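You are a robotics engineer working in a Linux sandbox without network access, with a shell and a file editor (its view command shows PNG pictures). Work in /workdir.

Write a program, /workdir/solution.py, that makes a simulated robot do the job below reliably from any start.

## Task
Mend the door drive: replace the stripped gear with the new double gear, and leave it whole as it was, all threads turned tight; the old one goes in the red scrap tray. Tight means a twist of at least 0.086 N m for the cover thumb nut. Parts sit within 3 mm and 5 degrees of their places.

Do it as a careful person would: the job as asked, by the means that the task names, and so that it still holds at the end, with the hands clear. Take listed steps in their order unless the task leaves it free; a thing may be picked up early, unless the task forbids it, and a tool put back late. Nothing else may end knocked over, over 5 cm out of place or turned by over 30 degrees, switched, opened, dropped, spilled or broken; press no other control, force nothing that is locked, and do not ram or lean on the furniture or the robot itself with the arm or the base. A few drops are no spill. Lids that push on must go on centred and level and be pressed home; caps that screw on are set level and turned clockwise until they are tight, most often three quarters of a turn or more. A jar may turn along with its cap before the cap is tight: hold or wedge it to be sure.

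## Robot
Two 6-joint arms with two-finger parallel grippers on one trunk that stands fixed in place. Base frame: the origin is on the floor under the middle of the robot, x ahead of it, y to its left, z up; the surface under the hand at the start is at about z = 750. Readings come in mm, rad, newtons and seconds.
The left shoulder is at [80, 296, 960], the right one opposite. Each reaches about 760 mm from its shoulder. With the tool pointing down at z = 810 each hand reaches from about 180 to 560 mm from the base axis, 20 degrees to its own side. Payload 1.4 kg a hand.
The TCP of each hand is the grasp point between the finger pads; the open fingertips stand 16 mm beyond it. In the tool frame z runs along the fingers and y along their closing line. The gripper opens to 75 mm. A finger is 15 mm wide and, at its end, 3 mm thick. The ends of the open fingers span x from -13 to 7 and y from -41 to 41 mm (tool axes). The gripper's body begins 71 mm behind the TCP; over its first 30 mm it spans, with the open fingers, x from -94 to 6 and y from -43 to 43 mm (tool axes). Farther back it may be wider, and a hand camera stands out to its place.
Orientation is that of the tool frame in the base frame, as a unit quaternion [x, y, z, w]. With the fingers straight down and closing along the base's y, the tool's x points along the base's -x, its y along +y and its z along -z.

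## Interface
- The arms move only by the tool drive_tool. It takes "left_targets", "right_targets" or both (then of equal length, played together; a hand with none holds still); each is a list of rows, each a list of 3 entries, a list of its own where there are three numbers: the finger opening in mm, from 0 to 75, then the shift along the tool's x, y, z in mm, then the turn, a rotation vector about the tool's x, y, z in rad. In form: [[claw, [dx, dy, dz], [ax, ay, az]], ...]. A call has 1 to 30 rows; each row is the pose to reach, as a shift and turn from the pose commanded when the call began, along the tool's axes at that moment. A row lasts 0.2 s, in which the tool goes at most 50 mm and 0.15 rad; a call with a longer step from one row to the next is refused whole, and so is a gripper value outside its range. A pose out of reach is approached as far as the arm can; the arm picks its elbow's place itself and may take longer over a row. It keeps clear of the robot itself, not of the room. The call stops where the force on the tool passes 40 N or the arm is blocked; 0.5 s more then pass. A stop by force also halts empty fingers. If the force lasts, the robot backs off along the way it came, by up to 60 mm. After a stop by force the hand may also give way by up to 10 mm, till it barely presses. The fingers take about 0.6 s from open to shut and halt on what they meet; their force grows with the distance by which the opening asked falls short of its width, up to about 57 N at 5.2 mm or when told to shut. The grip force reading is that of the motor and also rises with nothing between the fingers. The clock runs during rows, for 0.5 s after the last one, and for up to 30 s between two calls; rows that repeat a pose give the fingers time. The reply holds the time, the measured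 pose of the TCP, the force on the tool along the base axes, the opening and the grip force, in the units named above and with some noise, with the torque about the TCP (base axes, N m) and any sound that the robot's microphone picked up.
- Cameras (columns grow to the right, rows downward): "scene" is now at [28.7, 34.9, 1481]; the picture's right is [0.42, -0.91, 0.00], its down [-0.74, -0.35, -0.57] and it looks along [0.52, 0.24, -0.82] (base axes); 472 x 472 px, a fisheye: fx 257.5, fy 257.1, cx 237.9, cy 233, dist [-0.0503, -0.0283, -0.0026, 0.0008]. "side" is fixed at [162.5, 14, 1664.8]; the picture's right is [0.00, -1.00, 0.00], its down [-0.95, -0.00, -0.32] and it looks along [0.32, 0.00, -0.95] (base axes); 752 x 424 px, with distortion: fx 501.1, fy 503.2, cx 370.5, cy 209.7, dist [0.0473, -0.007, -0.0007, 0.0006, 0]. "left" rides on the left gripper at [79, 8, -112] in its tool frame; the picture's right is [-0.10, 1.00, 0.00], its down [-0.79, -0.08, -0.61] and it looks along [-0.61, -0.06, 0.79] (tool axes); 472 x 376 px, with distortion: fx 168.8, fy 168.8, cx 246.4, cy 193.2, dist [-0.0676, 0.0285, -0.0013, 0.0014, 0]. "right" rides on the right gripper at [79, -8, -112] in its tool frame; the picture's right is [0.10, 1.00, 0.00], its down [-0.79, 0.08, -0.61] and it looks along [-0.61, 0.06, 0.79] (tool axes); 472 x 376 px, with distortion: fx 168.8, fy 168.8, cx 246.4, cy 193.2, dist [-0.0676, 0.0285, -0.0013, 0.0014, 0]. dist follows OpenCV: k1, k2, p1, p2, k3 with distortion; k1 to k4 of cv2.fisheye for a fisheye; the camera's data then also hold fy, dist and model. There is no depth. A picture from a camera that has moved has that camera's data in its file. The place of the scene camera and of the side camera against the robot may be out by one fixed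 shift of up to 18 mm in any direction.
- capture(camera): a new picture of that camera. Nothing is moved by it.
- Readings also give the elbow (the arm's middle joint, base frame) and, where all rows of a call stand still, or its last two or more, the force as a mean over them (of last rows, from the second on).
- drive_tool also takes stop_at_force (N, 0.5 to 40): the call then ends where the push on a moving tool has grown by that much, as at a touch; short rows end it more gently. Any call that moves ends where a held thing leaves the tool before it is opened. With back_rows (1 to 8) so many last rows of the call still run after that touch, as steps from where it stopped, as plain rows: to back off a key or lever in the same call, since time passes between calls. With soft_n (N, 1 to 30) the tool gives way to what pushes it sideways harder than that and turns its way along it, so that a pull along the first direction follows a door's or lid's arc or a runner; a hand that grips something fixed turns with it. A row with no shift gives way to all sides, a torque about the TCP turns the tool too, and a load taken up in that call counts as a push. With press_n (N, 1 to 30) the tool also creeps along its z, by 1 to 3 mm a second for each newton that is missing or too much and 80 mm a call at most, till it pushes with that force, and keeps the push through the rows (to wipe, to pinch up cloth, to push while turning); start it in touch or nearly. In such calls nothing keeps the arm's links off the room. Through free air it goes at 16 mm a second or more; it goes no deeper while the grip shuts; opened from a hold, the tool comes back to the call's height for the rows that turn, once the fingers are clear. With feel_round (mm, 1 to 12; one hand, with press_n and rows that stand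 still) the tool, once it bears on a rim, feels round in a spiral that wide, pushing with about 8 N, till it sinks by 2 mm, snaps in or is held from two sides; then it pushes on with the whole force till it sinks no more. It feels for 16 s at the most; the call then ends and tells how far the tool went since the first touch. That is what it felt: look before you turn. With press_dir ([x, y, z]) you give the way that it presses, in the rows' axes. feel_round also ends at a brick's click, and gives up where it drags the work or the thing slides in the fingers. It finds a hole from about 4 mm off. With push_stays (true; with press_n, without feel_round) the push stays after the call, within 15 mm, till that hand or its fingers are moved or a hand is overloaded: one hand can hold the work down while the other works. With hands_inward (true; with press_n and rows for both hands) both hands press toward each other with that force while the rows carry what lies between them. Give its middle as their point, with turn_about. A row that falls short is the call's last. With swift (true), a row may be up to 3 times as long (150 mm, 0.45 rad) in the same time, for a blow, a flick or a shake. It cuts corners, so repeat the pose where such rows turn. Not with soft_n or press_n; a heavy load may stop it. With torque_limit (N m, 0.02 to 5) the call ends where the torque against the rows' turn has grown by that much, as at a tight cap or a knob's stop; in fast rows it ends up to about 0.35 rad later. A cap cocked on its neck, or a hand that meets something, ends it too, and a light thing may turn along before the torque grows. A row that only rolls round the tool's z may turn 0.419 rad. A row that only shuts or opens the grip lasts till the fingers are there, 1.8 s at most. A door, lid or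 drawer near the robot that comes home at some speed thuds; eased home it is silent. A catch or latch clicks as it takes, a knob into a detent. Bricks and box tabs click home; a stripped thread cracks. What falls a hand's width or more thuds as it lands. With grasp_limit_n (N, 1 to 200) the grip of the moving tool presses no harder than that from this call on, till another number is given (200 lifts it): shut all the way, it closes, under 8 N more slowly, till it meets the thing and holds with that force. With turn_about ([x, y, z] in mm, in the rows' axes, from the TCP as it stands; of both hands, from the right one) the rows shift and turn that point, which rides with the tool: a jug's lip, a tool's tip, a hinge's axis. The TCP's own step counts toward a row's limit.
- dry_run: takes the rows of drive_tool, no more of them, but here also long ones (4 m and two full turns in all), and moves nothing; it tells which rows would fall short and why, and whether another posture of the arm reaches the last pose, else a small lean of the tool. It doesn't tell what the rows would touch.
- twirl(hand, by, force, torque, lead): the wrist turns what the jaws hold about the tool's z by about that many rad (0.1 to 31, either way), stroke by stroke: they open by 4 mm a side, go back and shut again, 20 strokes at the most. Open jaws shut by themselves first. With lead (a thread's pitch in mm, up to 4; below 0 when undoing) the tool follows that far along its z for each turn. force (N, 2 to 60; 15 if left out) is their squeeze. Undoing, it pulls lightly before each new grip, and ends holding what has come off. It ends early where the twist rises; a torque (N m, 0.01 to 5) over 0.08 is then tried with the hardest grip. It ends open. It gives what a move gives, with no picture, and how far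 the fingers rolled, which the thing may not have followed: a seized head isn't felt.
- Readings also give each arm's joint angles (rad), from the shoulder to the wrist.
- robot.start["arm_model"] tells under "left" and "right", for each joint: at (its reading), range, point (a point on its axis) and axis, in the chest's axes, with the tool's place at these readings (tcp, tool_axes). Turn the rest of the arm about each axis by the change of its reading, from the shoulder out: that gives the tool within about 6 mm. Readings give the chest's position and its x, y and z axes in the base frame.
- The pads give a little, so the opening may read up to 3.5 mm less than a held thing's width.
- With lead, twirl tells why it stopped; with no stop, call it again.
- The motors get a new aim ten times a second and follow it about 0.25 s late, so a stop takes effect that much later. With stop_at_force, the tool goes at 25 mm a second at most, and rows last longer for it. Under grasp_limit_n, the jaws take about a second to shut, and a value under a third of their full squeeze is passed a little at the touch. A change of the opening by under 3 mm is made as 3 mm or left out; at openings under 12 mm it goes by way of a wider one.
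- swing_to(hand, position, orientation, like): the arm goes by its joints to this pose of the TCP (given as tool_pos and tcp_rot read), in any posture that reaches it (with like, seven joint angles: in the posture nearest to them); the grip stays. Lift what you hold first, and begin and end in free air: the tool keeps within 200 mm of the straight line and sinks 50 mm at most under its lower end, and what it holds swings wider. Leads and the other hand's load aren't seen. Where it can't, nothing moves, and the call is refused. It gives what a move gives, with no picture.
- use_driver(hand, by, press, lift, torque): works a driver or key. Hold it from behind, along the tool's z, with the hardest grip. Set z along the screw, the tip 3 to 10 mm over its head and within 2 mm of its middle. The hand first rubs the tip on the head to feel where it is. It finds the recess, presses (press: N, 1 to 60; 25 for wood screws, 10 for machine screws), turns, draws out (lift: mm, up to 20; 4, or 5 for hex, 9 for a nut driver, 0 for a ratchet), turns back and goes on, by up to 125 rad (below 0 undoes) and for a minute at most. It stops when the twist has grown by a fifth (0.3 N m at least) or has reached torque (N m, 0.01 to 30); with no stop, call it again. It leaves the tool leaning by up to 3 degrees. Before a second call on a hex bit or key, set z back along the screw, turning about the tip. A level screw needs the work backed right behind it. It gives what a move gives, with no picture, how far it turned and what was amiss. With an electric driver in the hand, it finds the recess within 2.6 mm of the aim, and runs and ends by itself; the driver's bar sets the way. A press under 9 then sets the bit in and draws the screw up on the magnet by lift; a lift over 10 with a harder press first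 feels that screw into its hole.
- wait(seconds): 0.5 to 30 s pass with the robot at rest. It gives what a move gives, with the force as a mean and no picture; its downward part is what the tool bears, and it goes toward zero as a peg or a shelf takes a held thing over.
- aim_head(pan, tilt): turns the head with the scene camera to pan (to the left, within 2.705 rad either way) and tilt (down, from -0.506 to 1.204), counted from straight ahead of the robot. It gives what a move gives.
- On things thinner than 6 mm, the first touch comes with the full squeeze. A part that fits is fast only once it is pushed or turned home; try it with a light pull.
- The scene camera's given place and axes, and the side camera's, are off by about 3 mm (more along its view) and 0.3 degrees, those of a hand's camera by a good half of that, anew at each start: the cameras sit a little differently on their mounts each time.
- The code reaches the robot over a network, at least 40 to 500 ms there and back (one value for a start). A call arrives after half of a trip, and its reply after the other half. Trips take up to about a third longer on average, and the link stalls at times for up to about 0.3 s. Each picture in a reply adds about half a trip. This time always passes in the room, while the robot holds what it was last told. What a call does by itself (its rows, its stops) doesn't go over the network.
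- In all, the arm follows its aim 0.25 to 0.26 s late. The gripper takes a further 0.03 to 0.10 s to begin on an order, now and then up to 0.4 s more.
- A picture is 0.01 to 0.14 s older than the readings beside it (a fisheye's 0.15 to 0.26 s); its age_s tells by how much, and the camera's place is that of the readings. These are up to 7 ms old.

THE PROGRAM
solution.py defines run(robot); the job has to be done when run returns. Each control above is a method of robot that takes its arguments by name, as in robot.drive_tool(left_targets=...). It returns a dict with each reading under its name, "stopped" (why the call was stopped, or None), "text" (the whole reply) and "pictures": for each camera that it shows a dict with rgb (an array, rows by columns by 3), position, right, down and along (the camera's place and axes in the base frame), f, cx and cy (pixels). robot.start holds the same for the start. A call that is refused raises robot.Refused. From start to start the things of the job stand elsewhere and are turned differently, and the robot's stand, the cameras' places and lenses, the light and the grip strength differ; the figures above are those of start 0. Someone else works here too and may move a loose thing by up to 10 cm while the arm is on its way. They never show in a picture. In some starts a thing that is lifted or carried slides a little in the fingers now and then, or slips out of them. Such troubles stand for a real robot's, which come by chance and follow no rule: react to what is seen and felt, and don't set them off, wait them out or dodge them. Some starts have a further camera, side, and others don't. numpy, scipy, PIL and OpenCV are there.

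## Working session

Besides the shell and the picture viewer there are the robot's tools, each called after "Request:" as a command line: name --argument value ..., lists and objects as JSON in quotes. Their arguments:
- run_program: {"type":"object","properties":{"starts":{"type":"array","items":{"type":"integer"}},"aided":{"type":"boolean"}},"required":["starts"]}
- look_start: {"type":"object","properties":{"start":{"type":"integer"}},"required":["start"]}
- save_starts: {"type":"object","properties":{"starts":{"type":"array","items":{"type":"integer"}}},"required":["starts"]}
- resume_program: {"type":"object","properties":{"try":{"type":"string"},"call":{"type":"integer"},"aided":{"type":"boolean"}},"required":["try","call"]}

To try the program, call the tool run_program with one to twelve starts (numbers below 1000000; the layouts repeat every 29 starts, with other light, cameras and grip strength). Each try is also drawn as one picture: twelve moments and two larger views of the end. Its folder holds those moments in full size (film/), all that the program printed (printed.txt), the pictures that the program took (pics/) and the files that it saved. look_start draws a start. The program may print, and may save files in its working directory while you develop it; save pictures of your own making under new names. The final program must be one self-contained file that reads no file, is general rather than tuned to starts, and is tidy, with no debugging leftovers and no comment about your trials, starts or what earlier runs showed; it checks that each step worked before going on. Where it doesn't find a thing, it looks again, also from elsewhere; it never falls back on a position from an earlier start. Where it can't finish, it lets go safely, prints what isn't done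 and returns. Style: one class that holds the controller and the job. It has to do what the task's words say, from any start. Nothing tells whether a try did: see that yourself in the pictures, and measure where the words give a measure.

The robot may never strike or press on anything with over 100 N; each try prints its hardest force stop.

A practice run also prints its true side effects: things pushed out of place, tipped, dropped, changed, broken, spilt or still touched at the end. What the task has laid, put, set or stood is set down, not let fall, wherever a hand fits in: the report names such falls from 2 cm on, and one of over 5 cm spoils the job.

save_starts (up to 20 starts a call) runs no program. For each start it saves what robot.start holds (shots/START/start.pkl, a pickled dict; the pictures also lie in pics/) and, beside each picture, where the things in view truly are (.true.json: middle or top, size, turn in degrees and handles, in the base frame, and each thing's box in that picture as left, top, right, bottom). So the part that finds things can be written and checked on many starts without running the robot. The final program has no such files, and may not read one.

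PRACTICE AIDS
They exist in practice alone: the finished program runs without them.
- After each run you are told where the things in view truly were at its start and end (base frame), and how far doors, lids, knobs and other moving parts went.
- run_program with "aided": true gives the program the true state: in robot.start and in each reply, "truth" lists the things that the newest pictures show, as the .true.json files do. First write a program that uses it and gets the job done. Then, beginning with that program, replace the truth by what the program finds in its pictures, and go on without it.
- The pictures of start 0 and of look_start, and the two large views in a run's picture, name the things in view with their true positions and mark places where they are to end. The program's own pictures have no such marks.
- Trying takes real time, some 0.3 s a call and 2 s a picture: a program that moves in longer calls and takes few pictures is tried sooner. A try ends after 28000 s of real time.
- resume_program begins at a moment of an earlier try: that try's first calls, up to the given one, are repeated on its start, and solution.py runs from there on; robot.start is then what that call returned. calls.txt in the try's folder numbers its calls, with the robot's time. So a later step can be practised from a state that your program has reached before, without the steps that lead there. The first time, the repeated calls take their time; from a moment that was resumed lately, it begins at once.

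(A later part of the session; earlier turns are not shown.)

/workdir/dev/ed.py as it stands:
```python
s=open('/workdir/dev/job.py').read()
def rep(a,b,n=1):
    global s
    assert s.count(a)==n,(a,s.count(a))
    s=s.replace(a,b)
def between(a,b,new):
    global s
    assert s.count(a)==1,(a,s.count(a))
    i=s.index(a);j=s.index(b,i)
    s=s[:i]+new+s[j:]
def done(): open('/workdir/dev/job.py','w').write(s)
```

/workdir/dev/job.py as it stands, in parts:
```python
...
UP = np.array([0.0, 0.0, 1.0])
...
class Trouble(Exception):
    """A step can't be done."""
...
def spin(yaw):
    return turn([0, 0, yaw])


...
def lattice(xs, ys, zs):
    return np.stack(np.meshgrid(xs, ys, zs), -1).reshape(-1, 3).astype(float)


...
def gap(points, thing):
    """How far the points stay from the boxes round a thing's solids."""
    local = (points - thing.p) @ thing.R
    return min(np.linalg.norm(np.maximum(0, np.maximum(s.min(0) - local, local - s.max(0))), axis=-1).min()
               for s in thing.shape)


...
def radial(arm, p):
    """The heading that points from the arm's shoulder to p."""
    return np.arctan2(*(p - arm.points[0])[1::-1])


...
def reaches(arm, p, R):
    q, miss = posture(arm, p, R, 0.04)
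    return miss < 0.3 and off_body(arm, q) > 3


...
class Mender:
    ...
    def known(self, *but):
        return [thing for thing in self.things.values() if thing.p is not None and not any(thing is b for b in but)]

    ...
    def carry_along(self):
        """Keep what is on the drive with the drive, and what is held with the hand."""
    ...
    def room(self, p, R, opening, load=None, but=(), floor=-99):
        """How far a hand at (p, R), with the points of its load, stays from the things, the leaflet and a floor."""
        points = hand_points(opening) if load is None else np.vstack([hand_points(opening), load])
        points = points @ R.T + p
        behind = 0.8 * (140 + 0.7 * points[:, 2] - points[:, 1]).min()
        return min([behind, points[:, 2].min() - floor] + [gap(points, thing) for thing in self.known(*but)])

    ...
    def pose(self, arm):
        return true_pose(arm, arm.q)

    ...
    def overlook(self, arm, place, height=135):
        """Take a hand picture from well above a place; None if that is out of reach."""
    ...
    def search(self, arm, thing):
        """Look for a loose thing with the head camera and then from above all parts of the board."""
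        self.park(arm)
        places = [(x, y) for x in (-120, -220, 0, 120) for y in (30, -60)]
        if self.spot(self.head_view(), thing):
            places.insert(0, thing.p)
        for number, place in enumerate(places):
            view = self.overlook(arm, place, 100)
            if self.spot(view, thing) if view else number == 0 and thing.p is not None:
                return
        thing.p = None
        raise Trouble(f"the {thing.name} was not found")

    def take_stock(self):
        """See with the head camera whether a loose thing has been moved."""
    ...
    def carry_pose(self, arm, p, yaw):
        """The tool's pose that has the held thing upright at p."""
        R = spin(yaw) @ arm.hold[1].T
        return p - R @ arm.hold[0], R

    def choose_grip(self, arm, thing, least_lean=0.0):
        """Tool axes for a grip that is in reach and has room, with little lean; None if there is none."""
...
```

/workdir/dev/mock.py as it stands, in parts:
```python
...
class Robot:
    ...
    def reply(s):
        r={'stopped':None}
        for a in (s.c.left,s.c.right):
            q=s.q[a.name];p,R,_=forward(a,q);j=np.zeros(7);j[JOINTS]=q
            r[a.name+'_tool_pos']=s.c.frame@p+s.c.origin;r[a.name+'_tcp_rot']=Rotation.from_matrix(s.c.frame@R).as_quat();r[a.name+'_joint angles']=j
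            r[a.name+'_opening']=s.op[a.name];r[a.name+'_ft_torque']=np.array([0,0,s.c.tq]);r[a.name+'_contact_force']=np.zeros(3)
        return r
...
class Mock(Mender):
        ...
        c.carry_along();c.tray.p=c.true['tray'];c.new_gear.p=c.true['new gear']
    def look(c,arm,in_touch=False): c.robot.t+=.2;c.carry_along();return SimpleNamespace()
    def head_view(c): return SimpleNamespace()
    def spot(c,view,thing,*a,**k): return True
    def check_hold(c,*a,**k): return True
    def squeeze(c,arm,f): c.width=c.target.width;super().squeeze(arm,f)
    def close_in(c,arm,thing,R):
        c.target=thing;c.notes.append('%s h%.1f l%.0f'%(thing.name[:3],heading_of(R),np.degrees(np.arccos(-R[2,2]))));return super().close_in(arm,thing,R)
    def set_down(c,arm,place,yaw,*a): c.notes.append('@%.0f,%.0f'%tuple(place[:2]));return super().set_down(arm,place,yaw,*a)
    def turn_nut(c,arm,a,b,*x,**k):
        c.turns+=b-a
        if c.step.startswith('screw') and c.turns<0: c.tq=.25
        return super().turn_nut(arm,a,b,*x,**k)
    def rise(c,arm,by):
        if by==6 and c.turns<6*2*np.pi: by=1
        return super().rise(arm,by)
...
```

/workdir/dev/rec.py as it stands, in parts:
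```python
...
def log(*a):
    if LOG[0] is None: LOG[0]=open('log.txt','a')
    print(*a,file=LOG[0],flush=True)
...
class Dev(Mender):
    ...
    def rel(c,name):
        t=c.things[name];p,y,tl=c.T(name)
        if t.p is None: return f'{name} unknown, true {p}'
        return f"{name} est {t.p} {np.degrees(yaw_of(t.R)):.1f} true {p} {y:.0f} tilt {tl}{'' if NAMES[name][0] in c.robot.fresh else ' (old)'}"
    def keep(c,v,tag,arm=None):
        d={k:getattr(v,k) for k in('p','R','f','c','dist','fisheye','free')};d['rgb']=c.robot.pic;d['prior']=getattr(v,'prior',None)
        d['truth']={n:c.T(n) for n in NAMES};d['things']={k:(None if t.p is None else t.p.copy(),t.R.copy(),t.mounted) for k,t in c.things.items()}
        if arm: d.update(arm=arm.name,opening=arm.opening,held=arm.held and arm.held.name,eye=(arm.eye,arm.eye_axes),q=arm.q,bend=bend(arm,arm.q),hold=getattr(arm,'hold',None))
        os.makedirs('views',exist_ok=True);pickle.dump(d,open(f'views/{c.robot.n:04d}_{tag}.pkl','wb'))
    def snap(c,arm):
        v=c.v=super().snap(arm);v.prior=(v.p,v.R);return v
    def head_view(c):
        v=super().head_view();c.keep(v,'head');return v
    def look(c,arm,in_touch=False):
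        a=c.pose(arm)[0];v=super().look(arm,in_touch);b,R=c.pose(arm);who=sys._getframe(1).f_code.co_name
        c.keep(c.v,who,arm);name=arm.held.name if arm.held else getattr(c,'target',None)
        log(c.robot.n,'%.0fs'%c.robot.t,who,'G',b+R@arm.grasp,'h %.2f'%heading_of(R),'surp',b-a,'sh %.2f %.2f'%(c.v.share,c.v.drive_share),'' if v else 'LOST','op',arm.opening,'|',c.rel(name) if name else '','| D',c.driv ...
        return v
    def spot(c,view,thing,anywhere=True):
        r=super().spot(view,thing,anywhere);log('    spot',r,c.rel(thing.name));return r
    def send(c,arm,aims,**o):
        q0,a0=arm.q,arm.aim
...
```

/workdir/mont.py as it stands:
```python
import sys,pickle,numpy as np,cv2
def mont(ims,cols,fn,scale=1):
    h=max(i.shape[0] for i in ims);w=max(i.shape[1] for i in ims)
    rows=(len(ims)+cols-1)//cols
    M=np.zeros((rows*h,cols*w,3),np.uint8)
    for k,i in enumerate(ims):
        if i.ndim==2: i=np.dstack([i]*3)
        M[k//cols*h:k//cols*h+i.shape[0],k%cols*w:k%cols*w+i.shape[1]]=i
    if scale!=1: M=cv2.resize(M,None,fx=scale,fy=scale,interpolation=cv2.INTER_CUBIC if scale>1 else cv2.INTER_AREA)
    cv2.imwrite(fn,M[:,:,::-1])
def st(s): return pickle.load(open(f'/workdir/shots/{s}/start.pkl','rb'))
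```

```bash
cd /workdir/dev; python - <<'E'
from ed import *
between('''        places = [(x, y) for x in (-120, -220, 0, 120)''','''        thing.p = None
        raise Trouble(f"the {thing.name} was not found")''','''        if self.spot(self.head_view(), thing):
            view = self.overlook(arm, thing.p, 100)
            if not view or self.spot(view, thing):
                return
        for place in [(x, y) for x in (-100, -200, 20, 140) for y in (50, -50)]:
            view = self.overlook(arm, place, 100)
            if view and self.spot(view, thing):
                return
''')
done()
s=open('rec.py').read()
s=s.replace("v=c.v=super().snap(arm);v.prior=(v.p,v.R);return v","v=c.v=super().snap(arm);v.prior=(v.p,v.R);v.arm=arm;v.kept=False;return v")
s=s.replace("        c.keep(c.v,who,arm);name=","        c.keep(c.v,who,arm);v.kept=True;name=").replace("'' if v else 'LOST'","'' if v.placed else 'LOST'")
s=s.replace("""    def spot(c,view,thing,anywhere=True):
        r=super().spot(view,thing,anywhere);log('    spot',r,c.rel(thing.name));return r
""","""    def spot(c,view,thing,*a,**k):
        r=super().spot(view,thing,*a,**k);who=sys._getframe(1).f_code.co_name;x=''
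        if not getattr(view,'kept',True):
            c.keep(view,who,view.arm);view.kept=True;b,R=c.pose(view.arm);x=f'{c.robot.n} {who} G {b+R@view.arm.grasp} op {view.arm.opening}'
        log('    spot',r,c.rel(thing.name),x);return r
    def gauge_hold(c,*a):
        r=super().gauge_hold(*a);log('    gauge',r);return r
    def move(c,arm,p,R,*a):
        r=super().move(arm,p,R,*a);who=sys._getframe(1).f_code.co_name;w2=sys._getframe(2).f_code.co_name
        if who=='set_down' or w2=='nut_is_free': log('    %s %d lag %.1f Fz %.1f z %.1f'%(who if who=='set_down' else 'pull',c.robot.n,c.pose(arm)[0][2]-p[2],arm.support,arm.held.p[2]))
        return r
""")
open('rec.py','w').write(s)
s=open('mock.py').read()
s=s.replace("r={'stopped':None}","r={'stopped':None,'text':''}")
s=s.replace("c.carry_along();return SimpleNamespace()","c.carry_along();return SimpleNamespace(placed=True)")
s=s.replace("    def head_view(c): return SimpleNamespace()","    def head_view(c): return SimpleNamespace()\n    def snap(c,arm): return SimpleNamespace()\n    def take_stock(c): pass\n    def gauge_hold(c,*a): return np.zeros(3)")
s=s.replace("if by==6 and c.turns<6*2*np.pi: by=1","if by==10 and c.turns<6*2*np.pi: by=1")
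s=s.replace("r[a.name+'_contact_force']=np.zeros(3)","r[a.name+'_contact_force']=np.array([0,0,10.*(a.held is not None and (p+R@a.hold[0])[2]<0)])")
open('mock.py','w').write(s)
E
export OMP_NUM_THREADS=1 OPENBLAS_NUM_THREADS=1; time (python mock.py $(seq 0 2 28) > /tmp/m0 2>&1 & python mock.py $(seq 1 2 28) > /tmp/m1 2>&1; wait); cat /tmp/m0 /tmp/m1 | cut -c1-420
```

```text
0 t 330 calls 130 cpu 5 new [-200.8   84.9] nut h-0.0 l12 @-141,23 cov h-0.0 l12 @8,-79 out h-0.0 l12 @-211,3 old h-0.0 l12 @-129,-65 new h-0.0 l12 out h-0.2 l12 cov h-0.0 l12 nut h-0.0 l12 old h1.8 l19 @202,53
    room {('take off the nut', 'old gear'): 3.3, ('take off the cover', 'old gear'): 3.6, ('take out the outpu', 'old gear'): 5.1, ('fit the output gea', 'new gear'): 0.0, ('put the stripped g', 'tray'): 0.0}
2 t 111 calls 42 cpu 4 new [-183.8   48.1] nut h-0.0 l12 @-41,-67 cov h-0.0 l12 @68,-79 out h-0.0 l12
    Stopped: there is no clear place for the output gear.
there is no clear place for the output gear
Not done: take out the output gear; take out the stripped gear; fit the new gear; fit the output gear; fit the cover; screw the nut tight; put the stripped gear in the tray.

    room {('take off the nut', 'cover'): 0.0, ('take off the nut', 'output gear'): 1.1, ('take out the outpu', 'old gear'): 0.0}
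4 t 329 calls 130 cpu 5 new [-146.4  115.3] nut h-0.0 l12 @-141,23 cov h-0.0 l12 @8,-79 out h-0.0 l12 @-211,53 old h-0.0 l12 @-129,-65 new h-0.0 l12 out h-0.0 l12 cov h-0.0 l12 nut h-0.0 l12 old h1.8 l19 @200,53
    room {('take off the nut', 'old gear'): 2.8, ('take out the outpu', 'old gear'): 2.7, ('fit the output gea', 'new gear'): 0.0, ('put the stripped g', 'tray'): 0.0}
6 t 327 calls 129 cpu 5 new [-215.7   36.1] nut h-0.0 l12 @-141,23 cov h-0.0 l12 @8,-79 out h-0.0 l12 @-141,83 old h-0.0 l12 @-129,-65 new h-0.0 l12 out h-0.0 l12 cov h-0.0 l12 nut h-0.0 l12 old h1.8 l19 @202,53
    room {('take off the nut', 'old gear'): 3.1, ('take out the outpu', 'old gear'): 3.0, ('fit the output gea', 'new gear'): 0.0, ('put the stripped g', 'tray'): 0.0}
8 t 111 calls 42 cpu 4 new [-156.3   44.5] nut h-0.0 l12 @-41,-67 cov h-0.0 l12 @68,-79 out h-0.0 l12
    Stopped: there is no clear place for the output gear.
there is no clear place for the output gear
Not done: take out the output gear; take out the stripped gear; fit the new gear; fit the output gear; fit the cover; screw the nut tight; put the stripped gear in the tray.

    room {('take off the nut', 'cover'): 0.0, ('take off the nut', 'output gear'): 1.1, ('take out the outpu', 'old gear'): 0.0}
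10 t 89 calls 33 cpu 2 new [-19.1 -58.7] nut h-0.0 l12 @-141,23 cov h-0.0 l12
    Stopped: there is no clear place for the cover.
there is no clear place for the cover
Not done: take off the cover; take out the output gear; take out the stripped gear; fit the new gear; fit the output gear; fit the cover; screw the nut tight; put the stripped gear in the tray.

    room {('take off the nut', 'cover'): 0.0}
12 t 324 calls 128 cpu 5 new [-209.3   -7.1] nut h-0.0 l12 @-141,23 cov h-0.0 l12 @8,-79 out h-0.0 l12 @-141,83 old h-0.0 l12 @-129,-65 new h-0.1 l12 out h-0.0 l12 cov h-0.0 l12 nut h-0.0 l12 old h1.8 l19 @202,53
    room {('take off the nut', 'old gear'): 3.3, ('take off the cover', 'old gear'): 3.6, ('take out the outpu', 'old gear'): 5.1, ('fit the output gea', 'new gear'): 0.0, ('put the stripped g', 'tray'): 0.0}
14 t 328 calls 129 cpu 5 new [-168.3  116. ] nut h-0.0 l12 @-141,23 cov h-0.0 l12 @8,-79 out h-0.0 l12 @-211,43 old h-0.0 l12 @-129,-65 new h-0.0 l12 out h-0.0 l12 cov h-0.0 l12 nut h-0.0 l12 old h1.8 l19 @200,53
    room {('take off the nut', 'old gear'): 2.8, ('take out the outpu', 'old gear'): 2.7, ('fit the output gea', 'new gear'): 0.0, ('put the stripped g', 'tray'): 0.0}
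16 t 649 calls 239 cpu 9 new [  2. 117.] nut h-0.0 l12 @-141,23 cov h-0.0 l12 @8,-79 out h-0.0 l12 @-141,83 old h-0.0 l12 @131,-65 new h0.4 l26 @-219,75 new h0.2 l12 out h0.0 l12 cov h-0.0 l12 nut h0.0 l12 old h2.2 l19 @209,53
    room {('take off the nut', 'old gear'): 1.9, ('take off the cover', 'old gear'): 2.8, ('take out the outpu', 'old gear'): 0.0, ('fit the output gea', 'new gear'): 0.0, ('put the stripped g', 'tray'): 0.0}
18 t 328 calls 129 cpu 6 new [  0.7 120.9] nut h-0.0 l12 @-141,23 cov h-0.0 l12 @8,-79 out h-0.0 l12 @-141,83 old h-0.0 l12 @-129,-65 new h-0.0 l12 out h-0.0 l12 cov h-0.0 l12 nut h-0.0 l12 old h1.8 l19 @202,53
    room {('take off the nut', 'old gear'): 3.1, ('take out the outpu', 'old gear'): 3.0, ('fit the new gear', 'leaflet'): 5.7, ('fit the output gea', 'new gear'): 0.0, ('put the stripped g', 'tray'): 0.0}
20 t 326 calls 130 cpu 7 new [-195.2  -11.3] nut h-0.0 l12 @-131,23 cov h-0.0 l12 @8,-79 out h-0.0 l12 @-141,83 old h-0.0 l12 @131,-65 new h0.7 l6 out h-0.0 l12 cov h-0.0 l12 nut h-0.2 l12 old h1.4 l19 @202,52
    room {('take off the nut', 'old gear'): 4.1, ('take off the cover', 'old gear'): 4.0, ('take out the outpu', 'old gear'): 0.0, ('fit the output gea', 'new gear'): 0.0, ('put the stripped g', 'tray'): 0.0}
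22 t 331 calls 131 cpu 6 new [-228.   46.] nut h-0.0 l12 @-141,23 cov h-0.0 l12 @8,-79 out h-0.0 l12 @-141,83 old h-0.0 l12 @-129,-65 new h-0.0 l12 out h-0.0 l12 cov h-0.0 l12 nut h-0.0 l12 old h2.6 l19 @207,52
    room {('take off the nut', 'old gear'): 2.6, ('take out the outpu', 'old gear'): 2.7, ('fit the output gea', 'new gear'): 0.0, ('put the stripped g', 'tray'): 0.0}
24 t 328 calls 129 cpu 6 new [-247.5   75. ] nut h-0.0 l12 @-141,23 cov h-0.0 l12 @8,-79 out h-0.0 l12 @-141,83 old h-0.0 l12 @-129,-65 new h-0.0 l12 out h-0.0 l12 cov h-0.0 l12 nut h-0.0 l12 old h1.7 l19 @201,53
    room {('take off the nut', 'old gear'): 2.7, ('take out the outpu', 'old gear'): 2.6, ('fit the output gea', 'new gear'): 0.0, ('put the stripped g', 'tray'): 0.0}
26 t 724 calls 266 cpu 9 new [ 32. -46.] nut h-0.0 l12 @-141,23 cov h-0.0 l12 @-92,-79 out h-0.0 l12 @-151,83 old h-0.0 l12 @111,-75 new h-0.0 l12 out h0.1 l12 cov h0.0 l12 nut h0.0 l12 old h2.3 l19 @209,53
    room {('take off the nut', 'old gear'): 1.9, ('take out the outpu', 'old gear'): 0.0, ('fit the output gea', 'new gear'): 0.0, ('put the stripped g', 'tray'): 0.0}
28 t 152 calls 60 cpu 3 new [-142.1  -26.2] nut h-0.0 l12 @-141,43 cov h-0.0 l12 @8,-79 out h-0.0 l12 @-211,83 old h-0.0 l12 @-219,15
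    Stopped: there is no clear place for the old gear.
Not done: take out the stripped gear; fit the new gear; fit the output gear; fit the cover; screw the nut tight; put the stripped gear in the tray.

    room {('take off the nut', 'cover'): 0.0, ('take off the nut', 'output gear'): 0.0, ('take off the nut', 'old gear'): 3.3, ('take off the cover', 'output gear'): 5.6, ('take off the cover', 'old gear'): 3.6, ('take out the outpu', 'old gear'): 3.9}
1 t 326 calls 130 cpu 6 new [-227.   118.1] nut h-0.0 l12 @-131,23 cov h-0.0 l12 @8,-79 out h-0.0 l12 @-141,83 old h-0.0 l12 @131,-65 new h-0.0 l12 out h-0.0 l12 cov h-0.0 l12 nut h-0.2 l12 old h1.4 l19 @202,52
    room {('take off the nut', 'old gear'): 4.1, ('take off the cover', 'old gear'): 4.0, ('take out the outpu', 'old gear'): 0.0, ('fit the output gea', 'new gear'): 0.0, ('put the stripped g', 'tray'): 0.0}
3 t 333 calls 131 cpu 5 new [-140.   -2.] nut h-0.0 l12 @-141,73 cov h-0.0 l12 @8,-79 out h-0.0 l12 @-201,83 old h-0.0 l12 @-129,-85 new h-0.0 l12 out h0.0 l12 cov h-0.0 l12 nut h-0.0 l12 old h2.6 l19 @208,52
    room {('take off the nut', 'old gear'): 2.4, ('take out the outpu', 'old gear'): 2.6, ('fit the output gea', 'new gear'): 0.0, ('put the stripped g', 'tray'): 0.0}
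5 t 139 calls 54 cpu 3 new [-198.7   44.5] nut h-0.0 l12 @-131,23 cov h-0.0 l12 @8,-79 out h-0.0 l12 @-181,-37 old h-0.0 l12
    Stopped: there is no clear place for the old gear.
there is no clear place for the old gear
Not done: take out the stripped gear; fit the new gear; fit the output gear; fit the cover; screw the nut tight; put the stripped gear in the tray.

    room {('take off the nut', 'cover'): 0.0, ('take off the nut', 'output gear'): 0.0, ('take off the nut', 'old gear'): 2.7, ('take out the outpu', 'old gear'): 2.6}
7 t 328 calls 129 cpu 5 new [-183.8   65.1] nut h-0.0 l12 @-141,3 cov h-0.0 l12 @8,-79 out h-0.0 l12 @-261,83 old h-0.0 l12 @-129,-65 new h-0.0 l12 out h-0.0 l12 cov h-0.0 l12 nut h-0.0 l12 old h1.8 l19 @200,53
    room {('take off the nut', 'old gear'): 2.8, ('take out the outpu', 'old gear'): 2.7, ('fit the output gea', 'new gear'): 0.0, ('put the stripped g', 'tray'): 0.0}
9 t 323 calls 128 cpu 5 new [-50.2 -53. ] nut h-0.0 l12 @-141,23 cov h-0.0 l12 @78,-79 out h-0.0 l12 @-141,83 old h-0.0 l12 @-129,-65 new h-0.0 l12 out h-0.0 l12 cov h-0.0 l12 nut h-0.0 l12 old h1.8 l19 @202,53
    room {('take off the nut', 'old gear'): 3.3, ('take off the cover', 'old gear'): 3.6, ('take out the outpu', 'old gear'): 5.2, ('fit the output gea', 'new gear'): 0.0, ('put the stripped g', 'tray'): 0.0}
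11 t 324 calls 128 cpu 5 new [-248.2   58.7] nut h-0.0 l12 @-141,23 cov h-0.0 l12 @8,-79 out h-0.0 l12 @-141,83 old h-0.0 l12 @-129,-65 new h-0.0 l12 out h-0.0 l12 cov h-0.0 l12 nut h-0.0 l12 old h1.8 l19 @202,53
    room {('take off the nut', 'old gear'): 3.3, ('take off the cover', 'old gear'): 3.6, ('take out the outpu', 'old gear'): 5.3, ('fit the output gea', 'new gear'): 0.0, ('put the stripped g', 'tray'): 0.0}
13 t 326 calls 129 cpu 5 new [-108.2  103.9] nut h-0.0 l12 @-141,23 cov h-0.0 l12 @8,-79 out h-0.0 l12 @-181,83 old h-0.0 l12 @-129,-65 new h-0.0 l12 out h-0.0 l12 cov h-0.0 l12 nut h-0.0 l12 old h1.8 l19 @200,53
    room {('take off the nut', 'old gear'): 2.8, ('take out the outpu', 'old gear'): 2.7, ('fit the output gea', 'new gear'): 0.0, ('put the stripped g', 'tray'): 0.0}
15 t 328 calls 129 cpu 5 new [-222.7   17.7] nut h-0.0 l12 @-141,23 cov h-0.0 l12 @8,-79 out h-0.0 l12 @-141,83 old h-0.0 l12 @-129,-65 new h-0.0 l12 out h-0.0 l12 cov h-0.0 l12 nut h-0.0 l12 old h1.7 l19 @201,53
    room {('take off the nut', 'old gear'): 2.7, ('take out the outpu', 'old gear'): 2.6, ('fit the output gea', 'new gear'): 0.0, ('put the stripped g', 'tray'): 0.0}
17 t 140 calls 55 cpu 3 new [-176.1  -24.7] nut h-0.0 l12 @-141,43 cov h-0.0 l12 @8,-79 out h-0.0 l12 @129,-57 old h-0.0 l12
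    Stopped: there is no clear place for the old gear.
there is no clear place for the old gear
Not done: take out the stripped gear; fit the new gear; fit the output gear; fit the cover; screw the nut tight; put the stripped gear in the tray.

    room {('take off the nut', 'cover'): 0.0, ('take off the nut', 'output gear'): 1.1, ('take off the nut', 'old gear'): 4.1, ('take off the cover', 'old gear'): 4.0, ('take out the outpu', 'old gear'): 0.0}
19 t 330 calls 131 cpu 6 new [-212.   27.] nut h-0.0 l12 @-141,23 cov h-0.0 l12 @8,-79 out h-0.0 l12 @-141,83 old h-0.0 l12 @-129,-65 new h-0.0 l12 out h-0.0 l12 cov h-0.0 l12 nut h-0.0 l12 old h2.6 l19 @207,52
    room {('take off the nut', 'old gear'): 2.6, ('take out the outpu', 'old gear'): 2.7, ('fit the output gea', 'new gear'): 0.0, ('put the stripped g', 'tray'): 0.0}
21 t 325 calls 129 cpu 6 new [-251.    62.9] nut h-0.0 l12 @-141,23 cov h-0.0 l12 @8,-79 out h-0.0 l12 @-141,83 old h-0.0 l12 @-129,-65 new h-0.0 l12 out h-0.0 l12 cov h-0.0 l12 nut h-0.0 l12 old h1.8 l19 @200,53
    room {('take off the nut', 'old gear'): 2.8, ('take out the outpu', 'old gear'): 2.7, ('fit the output gea', 'new gear'): 0.0, ('put the stripped g', 'tray'): 0.0}
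23 t 327 calls 130 cpu 6 new [-127.3   87.7] nut h-0.0 l12 @-141,13 cov h-0.0 l12 @8,-79 out h-0.0 l12 @-201,83 old h-0.0 l12 @-129,-65 new h-0.0 l12 out h-0.0 l12 cov h-0.0 l12 nut h-0.0 l12 old h1.8 l19 @202,53
    room {('take off the nut', 'old gear'): 3.3, ('take off the cover', 'old gear'): 3.6, ('take out the outpu', 'old gear'): 5.2, ('fit the output gea', 'new gear'): 0.0, ('put the stripped g', 'tray'): 0.0}
25 t 324 calls 128 cpu 6 new [-216.4  100.4] nut h-0.0 l12 @-141,23 cov h-0.0 l12 @8,-79 out h-0.0 l12 @-141,83 old h-0.0 l12 @-129,-65 new h-0.0 l12 out h-0.0 l12 cov h-0.0 l12 nut h-0.0 l12 old h1.8 l19 @200,53
    room {('take off the nut', 'old gear'): 2.8, ('take out the outpu', 'old gear'): 2.7, ('fit the output gea', 'new gear'): 0.0, ('put the stripped g', 'tray'): 0.0}
27 t 324 calls 128 cpu 5 new [-196.6  -11.3] nut h-0.0 l12 @-131,23 cov h-0.0 l12 @8,-79 out h-0.0 l12 @-141,83 old h-0.0 l12 @-119,-65 new h-0.0 l12 out h-0.0 l12 cov h-0.0 l12 nut h-0.0 l12 old h1.7 l19 @200,53
    room {('take off the nut', 'old gear'): 2.8, ('take out the outpu', 'old gear'): 2.7, ('fit the output gea', 'new gear'): 0.0, ('put the stripped g', 'tray'): 0.0}
real	1m20.726s
user	2m28.241s
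sys	0m0.273s
```

```bash
cd /workdir/dev; python - <<'E'
from ed import *
between('    def free_place(','    def set_down(','''    def place_fits(self, arm, place, yaw, spacing, for_arm):
        """Whether the hand can set its part down there, and whether another one, if asked, can then get it."""
        thing = arm.held
        p, R = self.carry_pose(arm, place, yaw)
        if self.room(p, R, thing.claw, but=[thing, self.board]) < spacing / 2:
            return False
        if not (reaches(arm, p + 25 * UP, R) and reaches(arm, p, R)):
            return False
        thing.p, thing.R = place, spin(yaw)
        fits = for_arm is None or self.choose_grip(for_arm, thing) is not None
        self.carry_along()
        return fits

    def free_place(self, arm, wish, for_arm=None):
        """A clear place on the board near `wish`, and a turn, for the held thing."""
        thing = arm.held
        self.take_stock()
        half = np.concatenate(thing.shape).max(0)
        footprint = lattice(np.linspace(-half[0], half[0], 7), np.linspace(-half[1], half[1], 4), [0])
        places = lattice(np.arange(half[0] - 280, 281 - half[0], 10), np.arange(half[1] - 106, 111 - half[1], 10), [0])
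        places = [place for place in sorted(places, key=lambda place: np.linalg.norm(place[:2] - wish))
                  if all(np.linalg.norm((place - a.points[0])[:2]) < 560 for a in (arm, for_arm or arm))]
        gaps = [min(gap(place + footprint, other) for other in self.known(thing, self.board)) for place in places]
        for spacing in (30, 20, 12):
            for place in (place for place, free in zip(places, gaps) if free > spacing):
                ahead = radial(arm, place)
                yaw = np.clip(0, ahead - 1.4, ahead + 1.4) if thing.radius else 0
                if self.place_fits(arm, place, yaw, spacing, for_arm):
                    return place, yaw
        raise Trouble(f"there is no clear place for the {thing.name}")

''')
done()
E
export OMP_NUM_THREADS=1 OPENBLAS_NUM_THREADS=1; time (python mock.py 2 8 10 28 0 4 > /tmp/m0 2>&1 & python mock.py 5 17 9 20 7 26 > /tmp/m1 2>&1; wait); cat /tmp/m0 /tmp/m1 | grep -v '^    room' | cut -c1-420
```

```text
2 t 327 calls 132 cpu 9 new [-183.8   48.1] nut h-0.0 l12 @-41,-67 cov h-0.0 l12 @68,-79 out h-0.0 l12 @-131,83 old h-0.0 l12 @-129,25 new h-0.4 l12 out h-0.0 l12 cov h-0.0 l12 nut h-0.0 l12 old h1.9 l19 @202,52
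8 t 325 calls 127 cpu 10 new [-156.3   44.5] nut h-0.0 l12 @-41,-67 cov h-0.0 l12 @68,-79 out h-0.0 l12 @119,83 old h-0.0 l12 @121,-15 new h-0.1 l12 out h-0.0 l12 cov h-0.0 l12 nut h-0.0 l12 old h1.4 l19 @202,52
10 t 328 calls 130 cpu 6 new [-19.1 -58.7] nut h-0.0 l12 @-141,23 cov h-0.0 l12 @98,-79 out h-0.0 l12 @-171,83 old h-0.0 l12 @-99,-55 new h-0.0 l12 out h-0.0 l12 cov h-0.0 l12 nut h-0.0 l12 old h1.8 l19 @201,53
28 t 333 calls 132 cpu 6 new [-142.1  -26.2] nut h-0.0 l12 @-141,43 cov h-0.0 l12 @8,-79 out h-0.0 l12 @-201,83 old h-0.0 l12 @-209,5 new h-0.0 l12 out h-0.0 l12 cov h-0.0 l12 nut h-0.0 l12 old h2.0 l19 @202,53
0 t 330 calls 130 cpu 6 new [-200.8   84.9] nut h-0.0 l12 @-141,23 cov h-0.0 l12 @8,-79 out h-0.0 l12 @-211,13 old h-0.0 l12 @-129,-65 new h-0.0 l12 out h-0.0 l12 cov h-0.0 l12 nut h-0.0 l12 old h1.8 l19 @202,53
4 t 329 calls 130 cpu 6 new [-146.4  115.3] nut h-0.0 l12 @-141,23 cov h-0.0 l12 @8,-79 out h-0.0 l12 @-211,53 old h-0.0 l12 @-129,-65 new h-0.0 l12 out h-0.0 l12 cov h-0.0 l12 nut h-0.0 l12 old h1.8 l19 @200,53
5 t 331 calls 130 cpu 6 new [-198.7   44.5] nut h-0.0 l12 @-131,23 cov h-0.0 l12 @8,-79 out h-0.0 l12 @-191,-27 old h-0.0 l12 @-119,-65 new h-0.0 l12 out h-0.0 l12 cov h-0.0 l12 nut h-0.0 l12 old h1.7 l19 @201,53
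17 t 329 calls 130 cpu 7 new [-176.1  -24.7] nut h-0.0 l12 @-131,33 cov h-0.0 l12 @8,-79 out h-0.0 l12 @129,-57 old h-0.0 l12 @-129,75 new h0.4 l6 out h-0.0 l12 cov h-0.0 l12 nut h-0.8 l12 old h1.9 l19 @202,52
9 t 323 calls 128 cpu 5 new [-50.2 -53. ] nut h-0.0 l12 @-141,23 cov h-0.0 l12 @78,-79 out h-0.0 l12 @-141,83 old h-0.0 l12 @-129,-65 new h-0.0 l12 out h-0.0 l12 cov h-0.0 l12 nut h-0.0 l12 old h1.8 l19 @202,53
20 t 326 calls 130 cpu 6 new [-195.2  -11.3] nut h-0.0 l12 @-131,23 cov h-0.0 l12 @8,-79 out h-0.0 l12 @-141,83 old h-0.0 l12 @131,-65 new h0.7 l6 out h-0.0 l12 cov h-0.0 l12 nut h-0.2 l12 old h1.4 l19 @202,52
7 t 327 calls 129 cpu 5 new [-183.8   65.1] nut h-0.0 l12 @-131,13 cov h-0.0 l12 @8,-79 out h-0.0 l12 @-201,-7 old h-0.0 l12 @-119,-65 new h-0.0 l12 out h-0.0 l12 cov h-0.0 l12 nut h-0.0 l12 old h1.7 l19 @200,53
26 t 724 calls 266 cpu 9 new [ 32. -46.] nut h-0.0 l12 @-141,23 cov h-0.0 l12 @-92,-79 out h-0.0 l12 @-141,83 old h-0.0 l12 @111,-65 new h-0.0 l12 out h0.0 l12 cov h0.0 l12 nut h0.0 l12 old h2.2 l19 @209,53
real	0m42.894s
user	1m20.357s
sys	0m0.139s
```

```bash
cd /workdir; cat solution.py; cp dev/job.py dev/snap/job_017.py
```

```text
import sys;sys.path.insert(0,'/workdir/dev')
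from rec import *
def run(robot):
    c=Dev(Rec(robot));c.target='nut';c.run()
```

Request:
run_program --starts '[4,17,19,8]' --aided true

```text
start 4: the program ran to its end; ended at 675 s after 374 calls; force stops 0; side effects: none; picture: runs/017_start4/film.png
truly, at the start (base frame, mm): double gear middle [399.0, 167.0, 770.0], turned -21.0 degrees; drive cover middle [442.0, 4.0, 808.0], turned -45.0 degrees; cover thumb nut middle [442.0, 4.0, 831.0], turned -45.0 degrees; red scrap tray top [610.0, -119.0, 762.0], turned -45.0 degrees; drive board middle [421.0, -18.0, 754.0], turned -45.0 degrees; door drive middle [442.0, 4.0, 796.0], turned -45.0 degrees; polish tin lid middle [350.0, 428.0, 766.0], turned -45.0 degrees; tester switch middle [221.0, 439.0, 777.0], slid to 0.0 (shut 0.0, open 12.0); polish tin middle [350.0, 428.0, 759.0], turned -45.0 degrees; drive leaflet middle [615.0, 148.0, 886.0], turned -45.0 degrees; lamp tester middle [222.0, 463.0, 764.0], turned -45.0 degrees; battery lid middle [201.0, 474.0, 773.0], turned to -0.0 degrees (shut 0.0, open 115.0); scrap tray middle [610.0, -119.0, 767.0], turned -45.0 degrees
truly, at the end (base frame, mm): double gear middle [422.0, 22.0, 806.0], turned -12.0 degrees; drive cover middle [440.0, 4.0, 808.0], turned -45.0 degrees; cover thumb nut middle [447.0, 20.0, 831.0], turned 7.0 degrees; stripped gear middle [283.0, 32.0, 770.0], turned -45.0 degrees; red scrap tray top [610.0, -119.0, 762.0], turned -45.0 degrees; tester switch middle [221.0, 439.0, 777.0], slid to 0.0 (shut 0.0, open 12.0); battery lid middle [201.0, 474.0, 773.0], turned to -0.0 degrees (shut 0.0, open 115.0); lamp tester middle [222.0, 463.0, 764.0], turned -45.0 degrees; polish tin lid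 middle [350.0, 428.0, 766.0], turned -45.0 degrees; polish tin middle [350.0, 428.0, 759.0], turned -45.0 degrees; model bonnet middle [103.0, 535.0, 754.0], turned -45.0 degrees; turntable plate middle [354.0, 615.0, 780.0], turned to 0.0 degrees (shut 0.0, open 360.0); rechargeable cell middle [186.0, 627.0, 757.0], turned -45.0 degrees; turntable middle [344.0, 606.0, 763.0], turned -45.0 degrees; rechargeable cell middle [172.0, 641.0, 757.0], turned -45.0 degrees; lid middle [148.0, 665.0, 792.0], turned -45.0 degrees
truly, parts that move: tester switch slides from 0 (shut) to 12 (open) mm: 0 at the start, 0 to 0 on the way, 0 at the end; battery lid turns from 0 (shut) to 115 (open) degrees: -0 at the start, -0 to -0 on the way, -0 at the end; turntable key slides from 0 (shut) to 2 (open) mm: -0 at the start, -0 to -0 on the way, -0 at the end; turntable plate turns from 0 (shut) to 360 (open) degrees: 0 at the start, 0 to 0 on the way, 0 at the end; bit case lid turns from 0 (shut) to 125 (open) degrees: -0 at the start, -0 to -0 on the way, -0 at the end; tweezer leg turns from 0 (shut) to 2 (open) degrees: -0 at the start, -0 to -0 on the way, -0 at the end
Done: find the drive.
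Done: take off the nut.
Done: take off the cover.
Done: take out the output gear.
Done: take out the stripped gear.
Done: fit the new gear.
Done: fit the output gear.
Done: fit the cover.
Stopped: the nut could not be gripped.
Not done: screw the nut tight; put the stripped gear in the tray.

start 17: the program ran to its end; ended at 423 s after 204 calls; force stops 0; side effects: none; picture: runs/017_start17/film.png
truly, at the start (base frame, mm): double gear middle [208.0, 160.0, 770.0], turned -30.0 degrees; drive cover middle [371.0, 74.0, 808.0], turned -45.0 degrees; cover thumb nut middle [371.0, 74.0, 831.0], turned -45.0 degrees; red scrap tray top [539.0, -48.0, 762.0], turned -45.0 degrees; door drive middle [371.0, 74.0, 796.0], turned -45.0 degrees; drive board middle [350.0, 53.0, 754.0], turned -45.0 degrees; drive leaflet middle [544.0, 219.0, 886.0], turned -45.0 degrees; scrap tray middle [539.0, -48.0, 767.0], turned -45.0 degrees; polish tin lid middle [279.0, 499.0, 766.0], turned -45.0 degrees; polish tin middle [279.0, 499.0, 759.0], turned -45.0 degrees; console screw bag middle [487.0, 469.0, 755.0]; craft mat middle [636.0, 283.0, 751.0], turned -45.0 degrees; lamp tester middle [151.0, 533.0, 764.0], turned -45.0 degrees; tweezer leg middle [478.0, 567.0, 756.0], turned to -0.0 degrees (shut 0.0, open 2.0); screwdriver middle [547.0, 489.0, 762.0], turned -6.0 degrees; tweezers middle [489.0, 577.0, 751.0], turned 42.0 degrees
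truly, at the end (base frame, mm): double gear middle [208.0, 160.0, 770.0], turned -30.0 degrees; output gear middle [399.0, -75.0, 767.0], turned -46.0 degrees; drive cover middle [302.0, -5.0, 775.0], turned -45.0 degrees; cover thumb nut middle [274.0, 173.0, 764.0], turned -152.0 degrees; stripped gear middle [310.0, 199.0, 770.0], turned -45.0 degrees; red scrap tray top [539.0, -48.0, 762.0], turned -45.0 degrees; polish tin lid middle [279.0, 499.0, 766.0], turned -45.0 degrees; lamp tester middle [151.0, 533.0, 764.0], turned -45.0 degrees; battery lid middle [130.0, 545.0, 773.0], turned to -0.0 degrees (shut 0.0, open 115.0); console screw bag middle [487.0, 469.0, 755.0]; drive leaflet middle [544.0, 219.0, 886.0], turned -45.0 degrees; turntable plate middle [283.0, 686.0, 780.0], turned to 0.0 degrees (shut 0.0, open 360.0); model bonnet middle [32.0, 605.0, 754.0], turned -45.0 degrees; door drive middle [370.0, 75.0, 796.0], turned -45.0 degrees; turntable middle [273.0, 677.0, 763.0], turned -45.0 degrees; drive board middle [350.0, 53.0, 754.0], turned -45.0 degrees
truly, parts that move: tweezer leg turns from 0 (shut) to 2 (open) degrees: -0 at the start, -0 to -0 on the way, -0 at the end; turntable plate turns from 0 (shut) to 360 (open) degrees: 0 at the start, 0 to 0 on the way, 0 at the end; bit case lid turns from 0 (shut) to 125 (open) degrees: -0 at the start, -0 to -0 on the way, -0 at the end; battery lid turns from 0 (shut) to 115 (open) degrees: -0 at the start, -0 to -0 on the way, -0 at the end
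Done: find the drive.
Done: take off the nut.
Done: take off the cover.
Done: take out the output gear.
Done: take out the stripped gear.
Stopped: the new gear could not be gripped.
Not done: fit the new gear; fit the output gear; fit the cover; screw the nut tight; put the stripped gear in the tray.

start 19: the program crashed; ended at 566 s after 363 calls; force stops 0; side effects: none; picture: runs/017_start19/film.png
truly, at the start (base frame, mm): double gear middle [412.0, 202.0, 770.0], turned 9.0 degrees; drive cover middle [415.0, -10.0, 808.0], turned -90.0 degrees; cover thumb nut middle [415.0, -10.0, 831.0], turned -90.0 degrees; red scrap tray top [447.0, -215.0, 762.0], turned -90.0 degrees; door drive middle [415.0, -10.0, 796.0], turned -90.0 degrees; drive board middle [385.0, -10.0, 754.0], turned -90.0 degrees; scrap tray middle [447.0, -215.0, 767.0], turned -90.0 degrees; drive leaflet middle [640.0, -30.0, 886.0], turned -90.0 degrees
truly, at the end (base frame, mm): double gear middle [410.0, 19.0, 806.0], turned 13.0 degrees; output gear middle [410.0, -7.0, 810.0], turned -79.0 degrees; drive cover middle [297.0, -17.0, 775.0], turned -90.0 degrees; cover thumb nut middle [399.0, 134.0, 764.0], turned 126.0 degrees; stripped gear middle [320.0, 123.0, 770.0], turned -89.0 degrees; red scrap tray top [447.0, -215.0, 762.0], turned -90.0 degrees; door drive middle [410.0, -6.0, 796.0], turned -90.0 degrees; drive board middle [385.0, -10.0, 754.0], turned -90.0 degrees; polish tin lid middle [650.0, 355.0, 766.0], turned -90.0 degrees; polish tin middle [650.0, 355.0, 759.0], turned -90.0 degrees; drive leaflet middle [640.0, -30.0, 886.0], turned -90.0 degrees; lamp tester middle [584.0, 470.0, 764.0], turned -90.0 degrees; scrap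 tray middle [447.0, -215.0, 767.0], turned -90.0 degrees; craft mat middle [750.0, -50.0, 751.0], turned -90.0 degrees; bit case lid middle [841.0, 313.0, 768.0], turned to -0.0 degrees (shut 0.0, open 125.0); turntable middle [772.0, 485.0, 763.0], turned -90.0 degrees
truly, parts that move: tester switch slides from 0 (shut) to 12 (open) mm: 0 at the start, 0 to 0 on the way, 0 at the end; battery lid turns from 0 (shut) to 115 (open) degrees: -0 at the start, -0 to -0 on the way, -0 at the end; bit case lid turns from 0 (shut) to 125 (open) degrees: -0 at the start, -0 to -0 on the way, -0 at the end
"/workdir/dev/rec.py", line 81, in g
    try: f()
         ~^^
  File "/workdir/dev/job.py", line 1283, in <lambda>
    ("fit the cover", lambda: self.put_on(self.cover, COVER_PLACE)),
                              ~~~~~~~~~~~^^^^^^^^^^^^^^^^^^^^^^^^^
  File "/workdir/dev/job.py", line 1096, in put_on
    if self.held_right(arm, yaw) and self.thread_on(arm, yaw):
                                     ~~~~~~~~~~~~~~^^^^^^^^^^
  File "/workdir/dev/job.py", line 1019, in thread_on
    go(arm, *self.carry_pose(arm, np.r_[self.seat(thing)[:2], thing.perch + above], yaw))
    ~~^^^^^^^^^^^^^^^^^^^^^^^^^^^^^^^^^^^^^^^^^^^^^^^^^^^^^^^^^^^^^^^^^^^^^^^^^^^^^^^^^^^
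  File "/workdir/dev/job.py", line 710, in travel
    raise Trouble(f"the {arm.name} arm was stopped on its way: {stopped}")
job.Trouble: the left arm was stopped on its way: stopped in row 6 (left hand): the held thing left the tool; the commanded pose is now the measured one

During handling of the above exception, another exception occurred:

Traceback (most recent call last):
  File "solution.py", line 4, in run
    c=Dev(Rec(robot));c.target='nut';c.run()
                                     ~~~~~^^
  File "/workdir/dev/job.py", line 1312, in run
    self.give_up()
    ~~~~~~~~~~~~^^
  File "/workdir/dev/job.py", line 1301, in give_up
    action(arm)
    ~~~~~~^^^^^
  File "/workdir/dev/job.py", line 1294, in put_away
    self.lay_aside(arm, GEAR_PLACE)
    ~~~~~~~~~~~~~~^^^^^^^^^^^^^^^^^
  File "/workdir/dev/job.py", line 976, in lay_aside
    self.travel(arm, *self.carry_pose(arm, place + 22 * UP, yaw))
    ~~~~~~~~~~~^^^^^^^^^^^^^^^^^^^^^^^^^^^^^^^^^^^^^^^^^^^^^^^^^^
  File "/workdir/dev/job.py", line 708, in travel
    stopped = self.follow(arm, up + across[1:] + down)
  File "/workdir/dev/job.py", line 665, in follow
    return self.send(arm, aims + aims[-1:], **options)
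           ~~~~~~~~~^^^^^^^^^^^^^^^^^^^^^^^^^^^^^^^^^^
  File "/workdir/dev/rec.py", line 67, in send
    try: return super().send(arm,aims,**o)
                ~~~~~~~~~~~~^^^^^^^^^^^^^^
  File "/workdir/dev/job.py", line 652, in send
    thing, arm.held, arm.held.p = arm.held, None, None
                     ^^^^^^^^^^
AttributeError: 'NoneType' object has no attribute 'p' and no __dict__ for setting new attributes

start 8: the program crashed; ended at 494 s after 265 calls; force stops 0; side effects: none; picture: runs/017_start8/film.png
truly, at the start (base frame, mm): double gear middle [271.0, 195.0, 770.0], turned 149.0 degrees; drive cover middle [371.0, 74.0, 808.0], turned -45.0 degrees; cover thumb nut middle [371.0, 74.0, 831.0], turned -45.0 degrees; red scrap tray top [539.0, -48.0, 762.0], turned -45.0 degrees; drive leaflet middle [544.0, 219.0, 886.0], turned -45.0 degrees; door drive middle [371.0, 74.0, 796.0], turned -45.0 degrees; drive board middle [350.0, 53.0, 754.0], turned -45.0 degrees; scrap tray middle [539.0, -48.0, 767.0], turned -45.0 degrees; polish tin lid middle [279.0, 499.0, 766.0], turned -45.0 degrees; polish tin middle [279.0, 499.0, 759.0], turned -45.0 degrees; console screw bag middle [487.0, 469.0, 755.0]; craft mat middle [636.0, 283.0, 751.0], turned -45.0 degrees; lamp tester middle [151.0, 533.0, 764.0], turned -45.0 degrees; tweezer leg middle [478.0, 567.0, 756.0], turned to -0.0 degrees (shut 0.0, open 2.0); screwdriver middle [547.0, 489.0, 762.0], turned -6.0 degrees; tweezers middle [489.0, 577.0, 751.0], turned 42.0 degrees
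truly, at the end (base frame, mm): double gear middle [351.0, 93.0, 806.0], turned 154.0 degrees; drive cover middle [369.0, 76.0, 808.0], turned -45.0 degrees; cover thumb nut middle [369.0, 76.0, 836.0], turned 178.0 degrees; stripped gear middle [429.0, -32.0, 770.0], turned -45.0 degrees; red scrap tray top [539.0, -48.0, 762.0], turned -45.0 degrees; door drive middle [369.0, 76.0, 796.0], turned -45.0 degrees; drive board middle [350.0, 53.0, 754.0], turned -45.0 degrees; scrap tray middle [539.0, -48.0, 767.0], turned -45.0 degrees; drive leaflet middle [544.0, 219.0, 886.0], turned -45.0 degrees; craft mat middle [636.0, 283.0, 751.0], turned -45.0 degrees; large console middle [473.0, 183.0, 467.0], turned -45.0 degrees
truly, parts that move: tweezer leg turns from 0 (shut) to 2 (open) degrees: -0 at the start, -0 to -0 on the way, -0 at the end; turntable plate turns from 0 (shut) to 360 (open) degrees: 0 at the start, 0 to 0 on the way, 0 at the end; bit case lid turns from 0 (shut) to 125 (open) degrees: -0 at the start, -0 to -0 on the way, -0 at the end; battery lid turns from 0 (shut) to 115 (open) degrees: -0 at the start, -0 to -0 on the way, -0 at the end
Done: find the drive.
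Done: take off the nut.
Done: take off the cover.
Done: take out the output gear.
Done: take out the stripped gear.
Done: fit the new gear.
Done: fit the output gear.
Done: fit the cover.
Traceback (most recent call last):
  File "solution.py", line 4, in run
    c=Dev(Rec(robot));c.target='nut';c.run()
                                     ~~~~~^^
  File "/workdir/dev/job.py", line 1309, in run
    step()
    ~~~~^^
  File "/workdir/dev/rec.py", line 81, in g
    try: f()
         ~^^
  File "/workdir/dev/job.py", line 1211, in screw_nut_on
    heading, last = self.turn_nut(arm, yaw_of(nut.R), first, push=2), last + 0.3
                    ~~~~~~~~~~~~~^^^^^^^^^^^^^^^^^^^^^^^^^^^^^^^^^^^
  File "/workdir/dev/rec.py", line 71, in turn_nut
    r=super().turn_nut(arm,a,b,*x,**k);log('    turn %.2f>%.2f got %.2f tw %.3f lag'%(a,b,r,arm.twist),(arm.aim-arm.q)*1e3,'op',arm.opening,'rise %.1f'%c.nut.rise);return r
  File "/workdir/dev/job.py", line 1151, in turn_nut
    if self.follow(arm, self.path(arm, arm.q, poses), **options):
       ~~~~~~~~~~~^^^^^^^^^^^^^^^^^^^^^^^^^^^^^^^^^^^^^^^^^^^^^^
  File "/workdir/dev/job.py", line 665, in follow
    return self.send(arm, aims + aims[-1:], **options)
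           ~~~~~~~~~^^^^^^^^^^^^^^^^^^^^^^^^^^^^^^^^^^
  File "/workdir/dev/rec.py", line 67, in send
    try: return super().send(arm,aims,**o)
                ~~~~~~~~~~~~^^^^^^^^^^^^^^
  File "/workdir/dev/job.py", line 652, in send
    thing, arm.held, arm.held.p = arm.held, None, None
                     ^^^^^^^^^^
AttributeError: 'NoneType' object has no attribute 'p' and no __dict__ for setting new attributes
```

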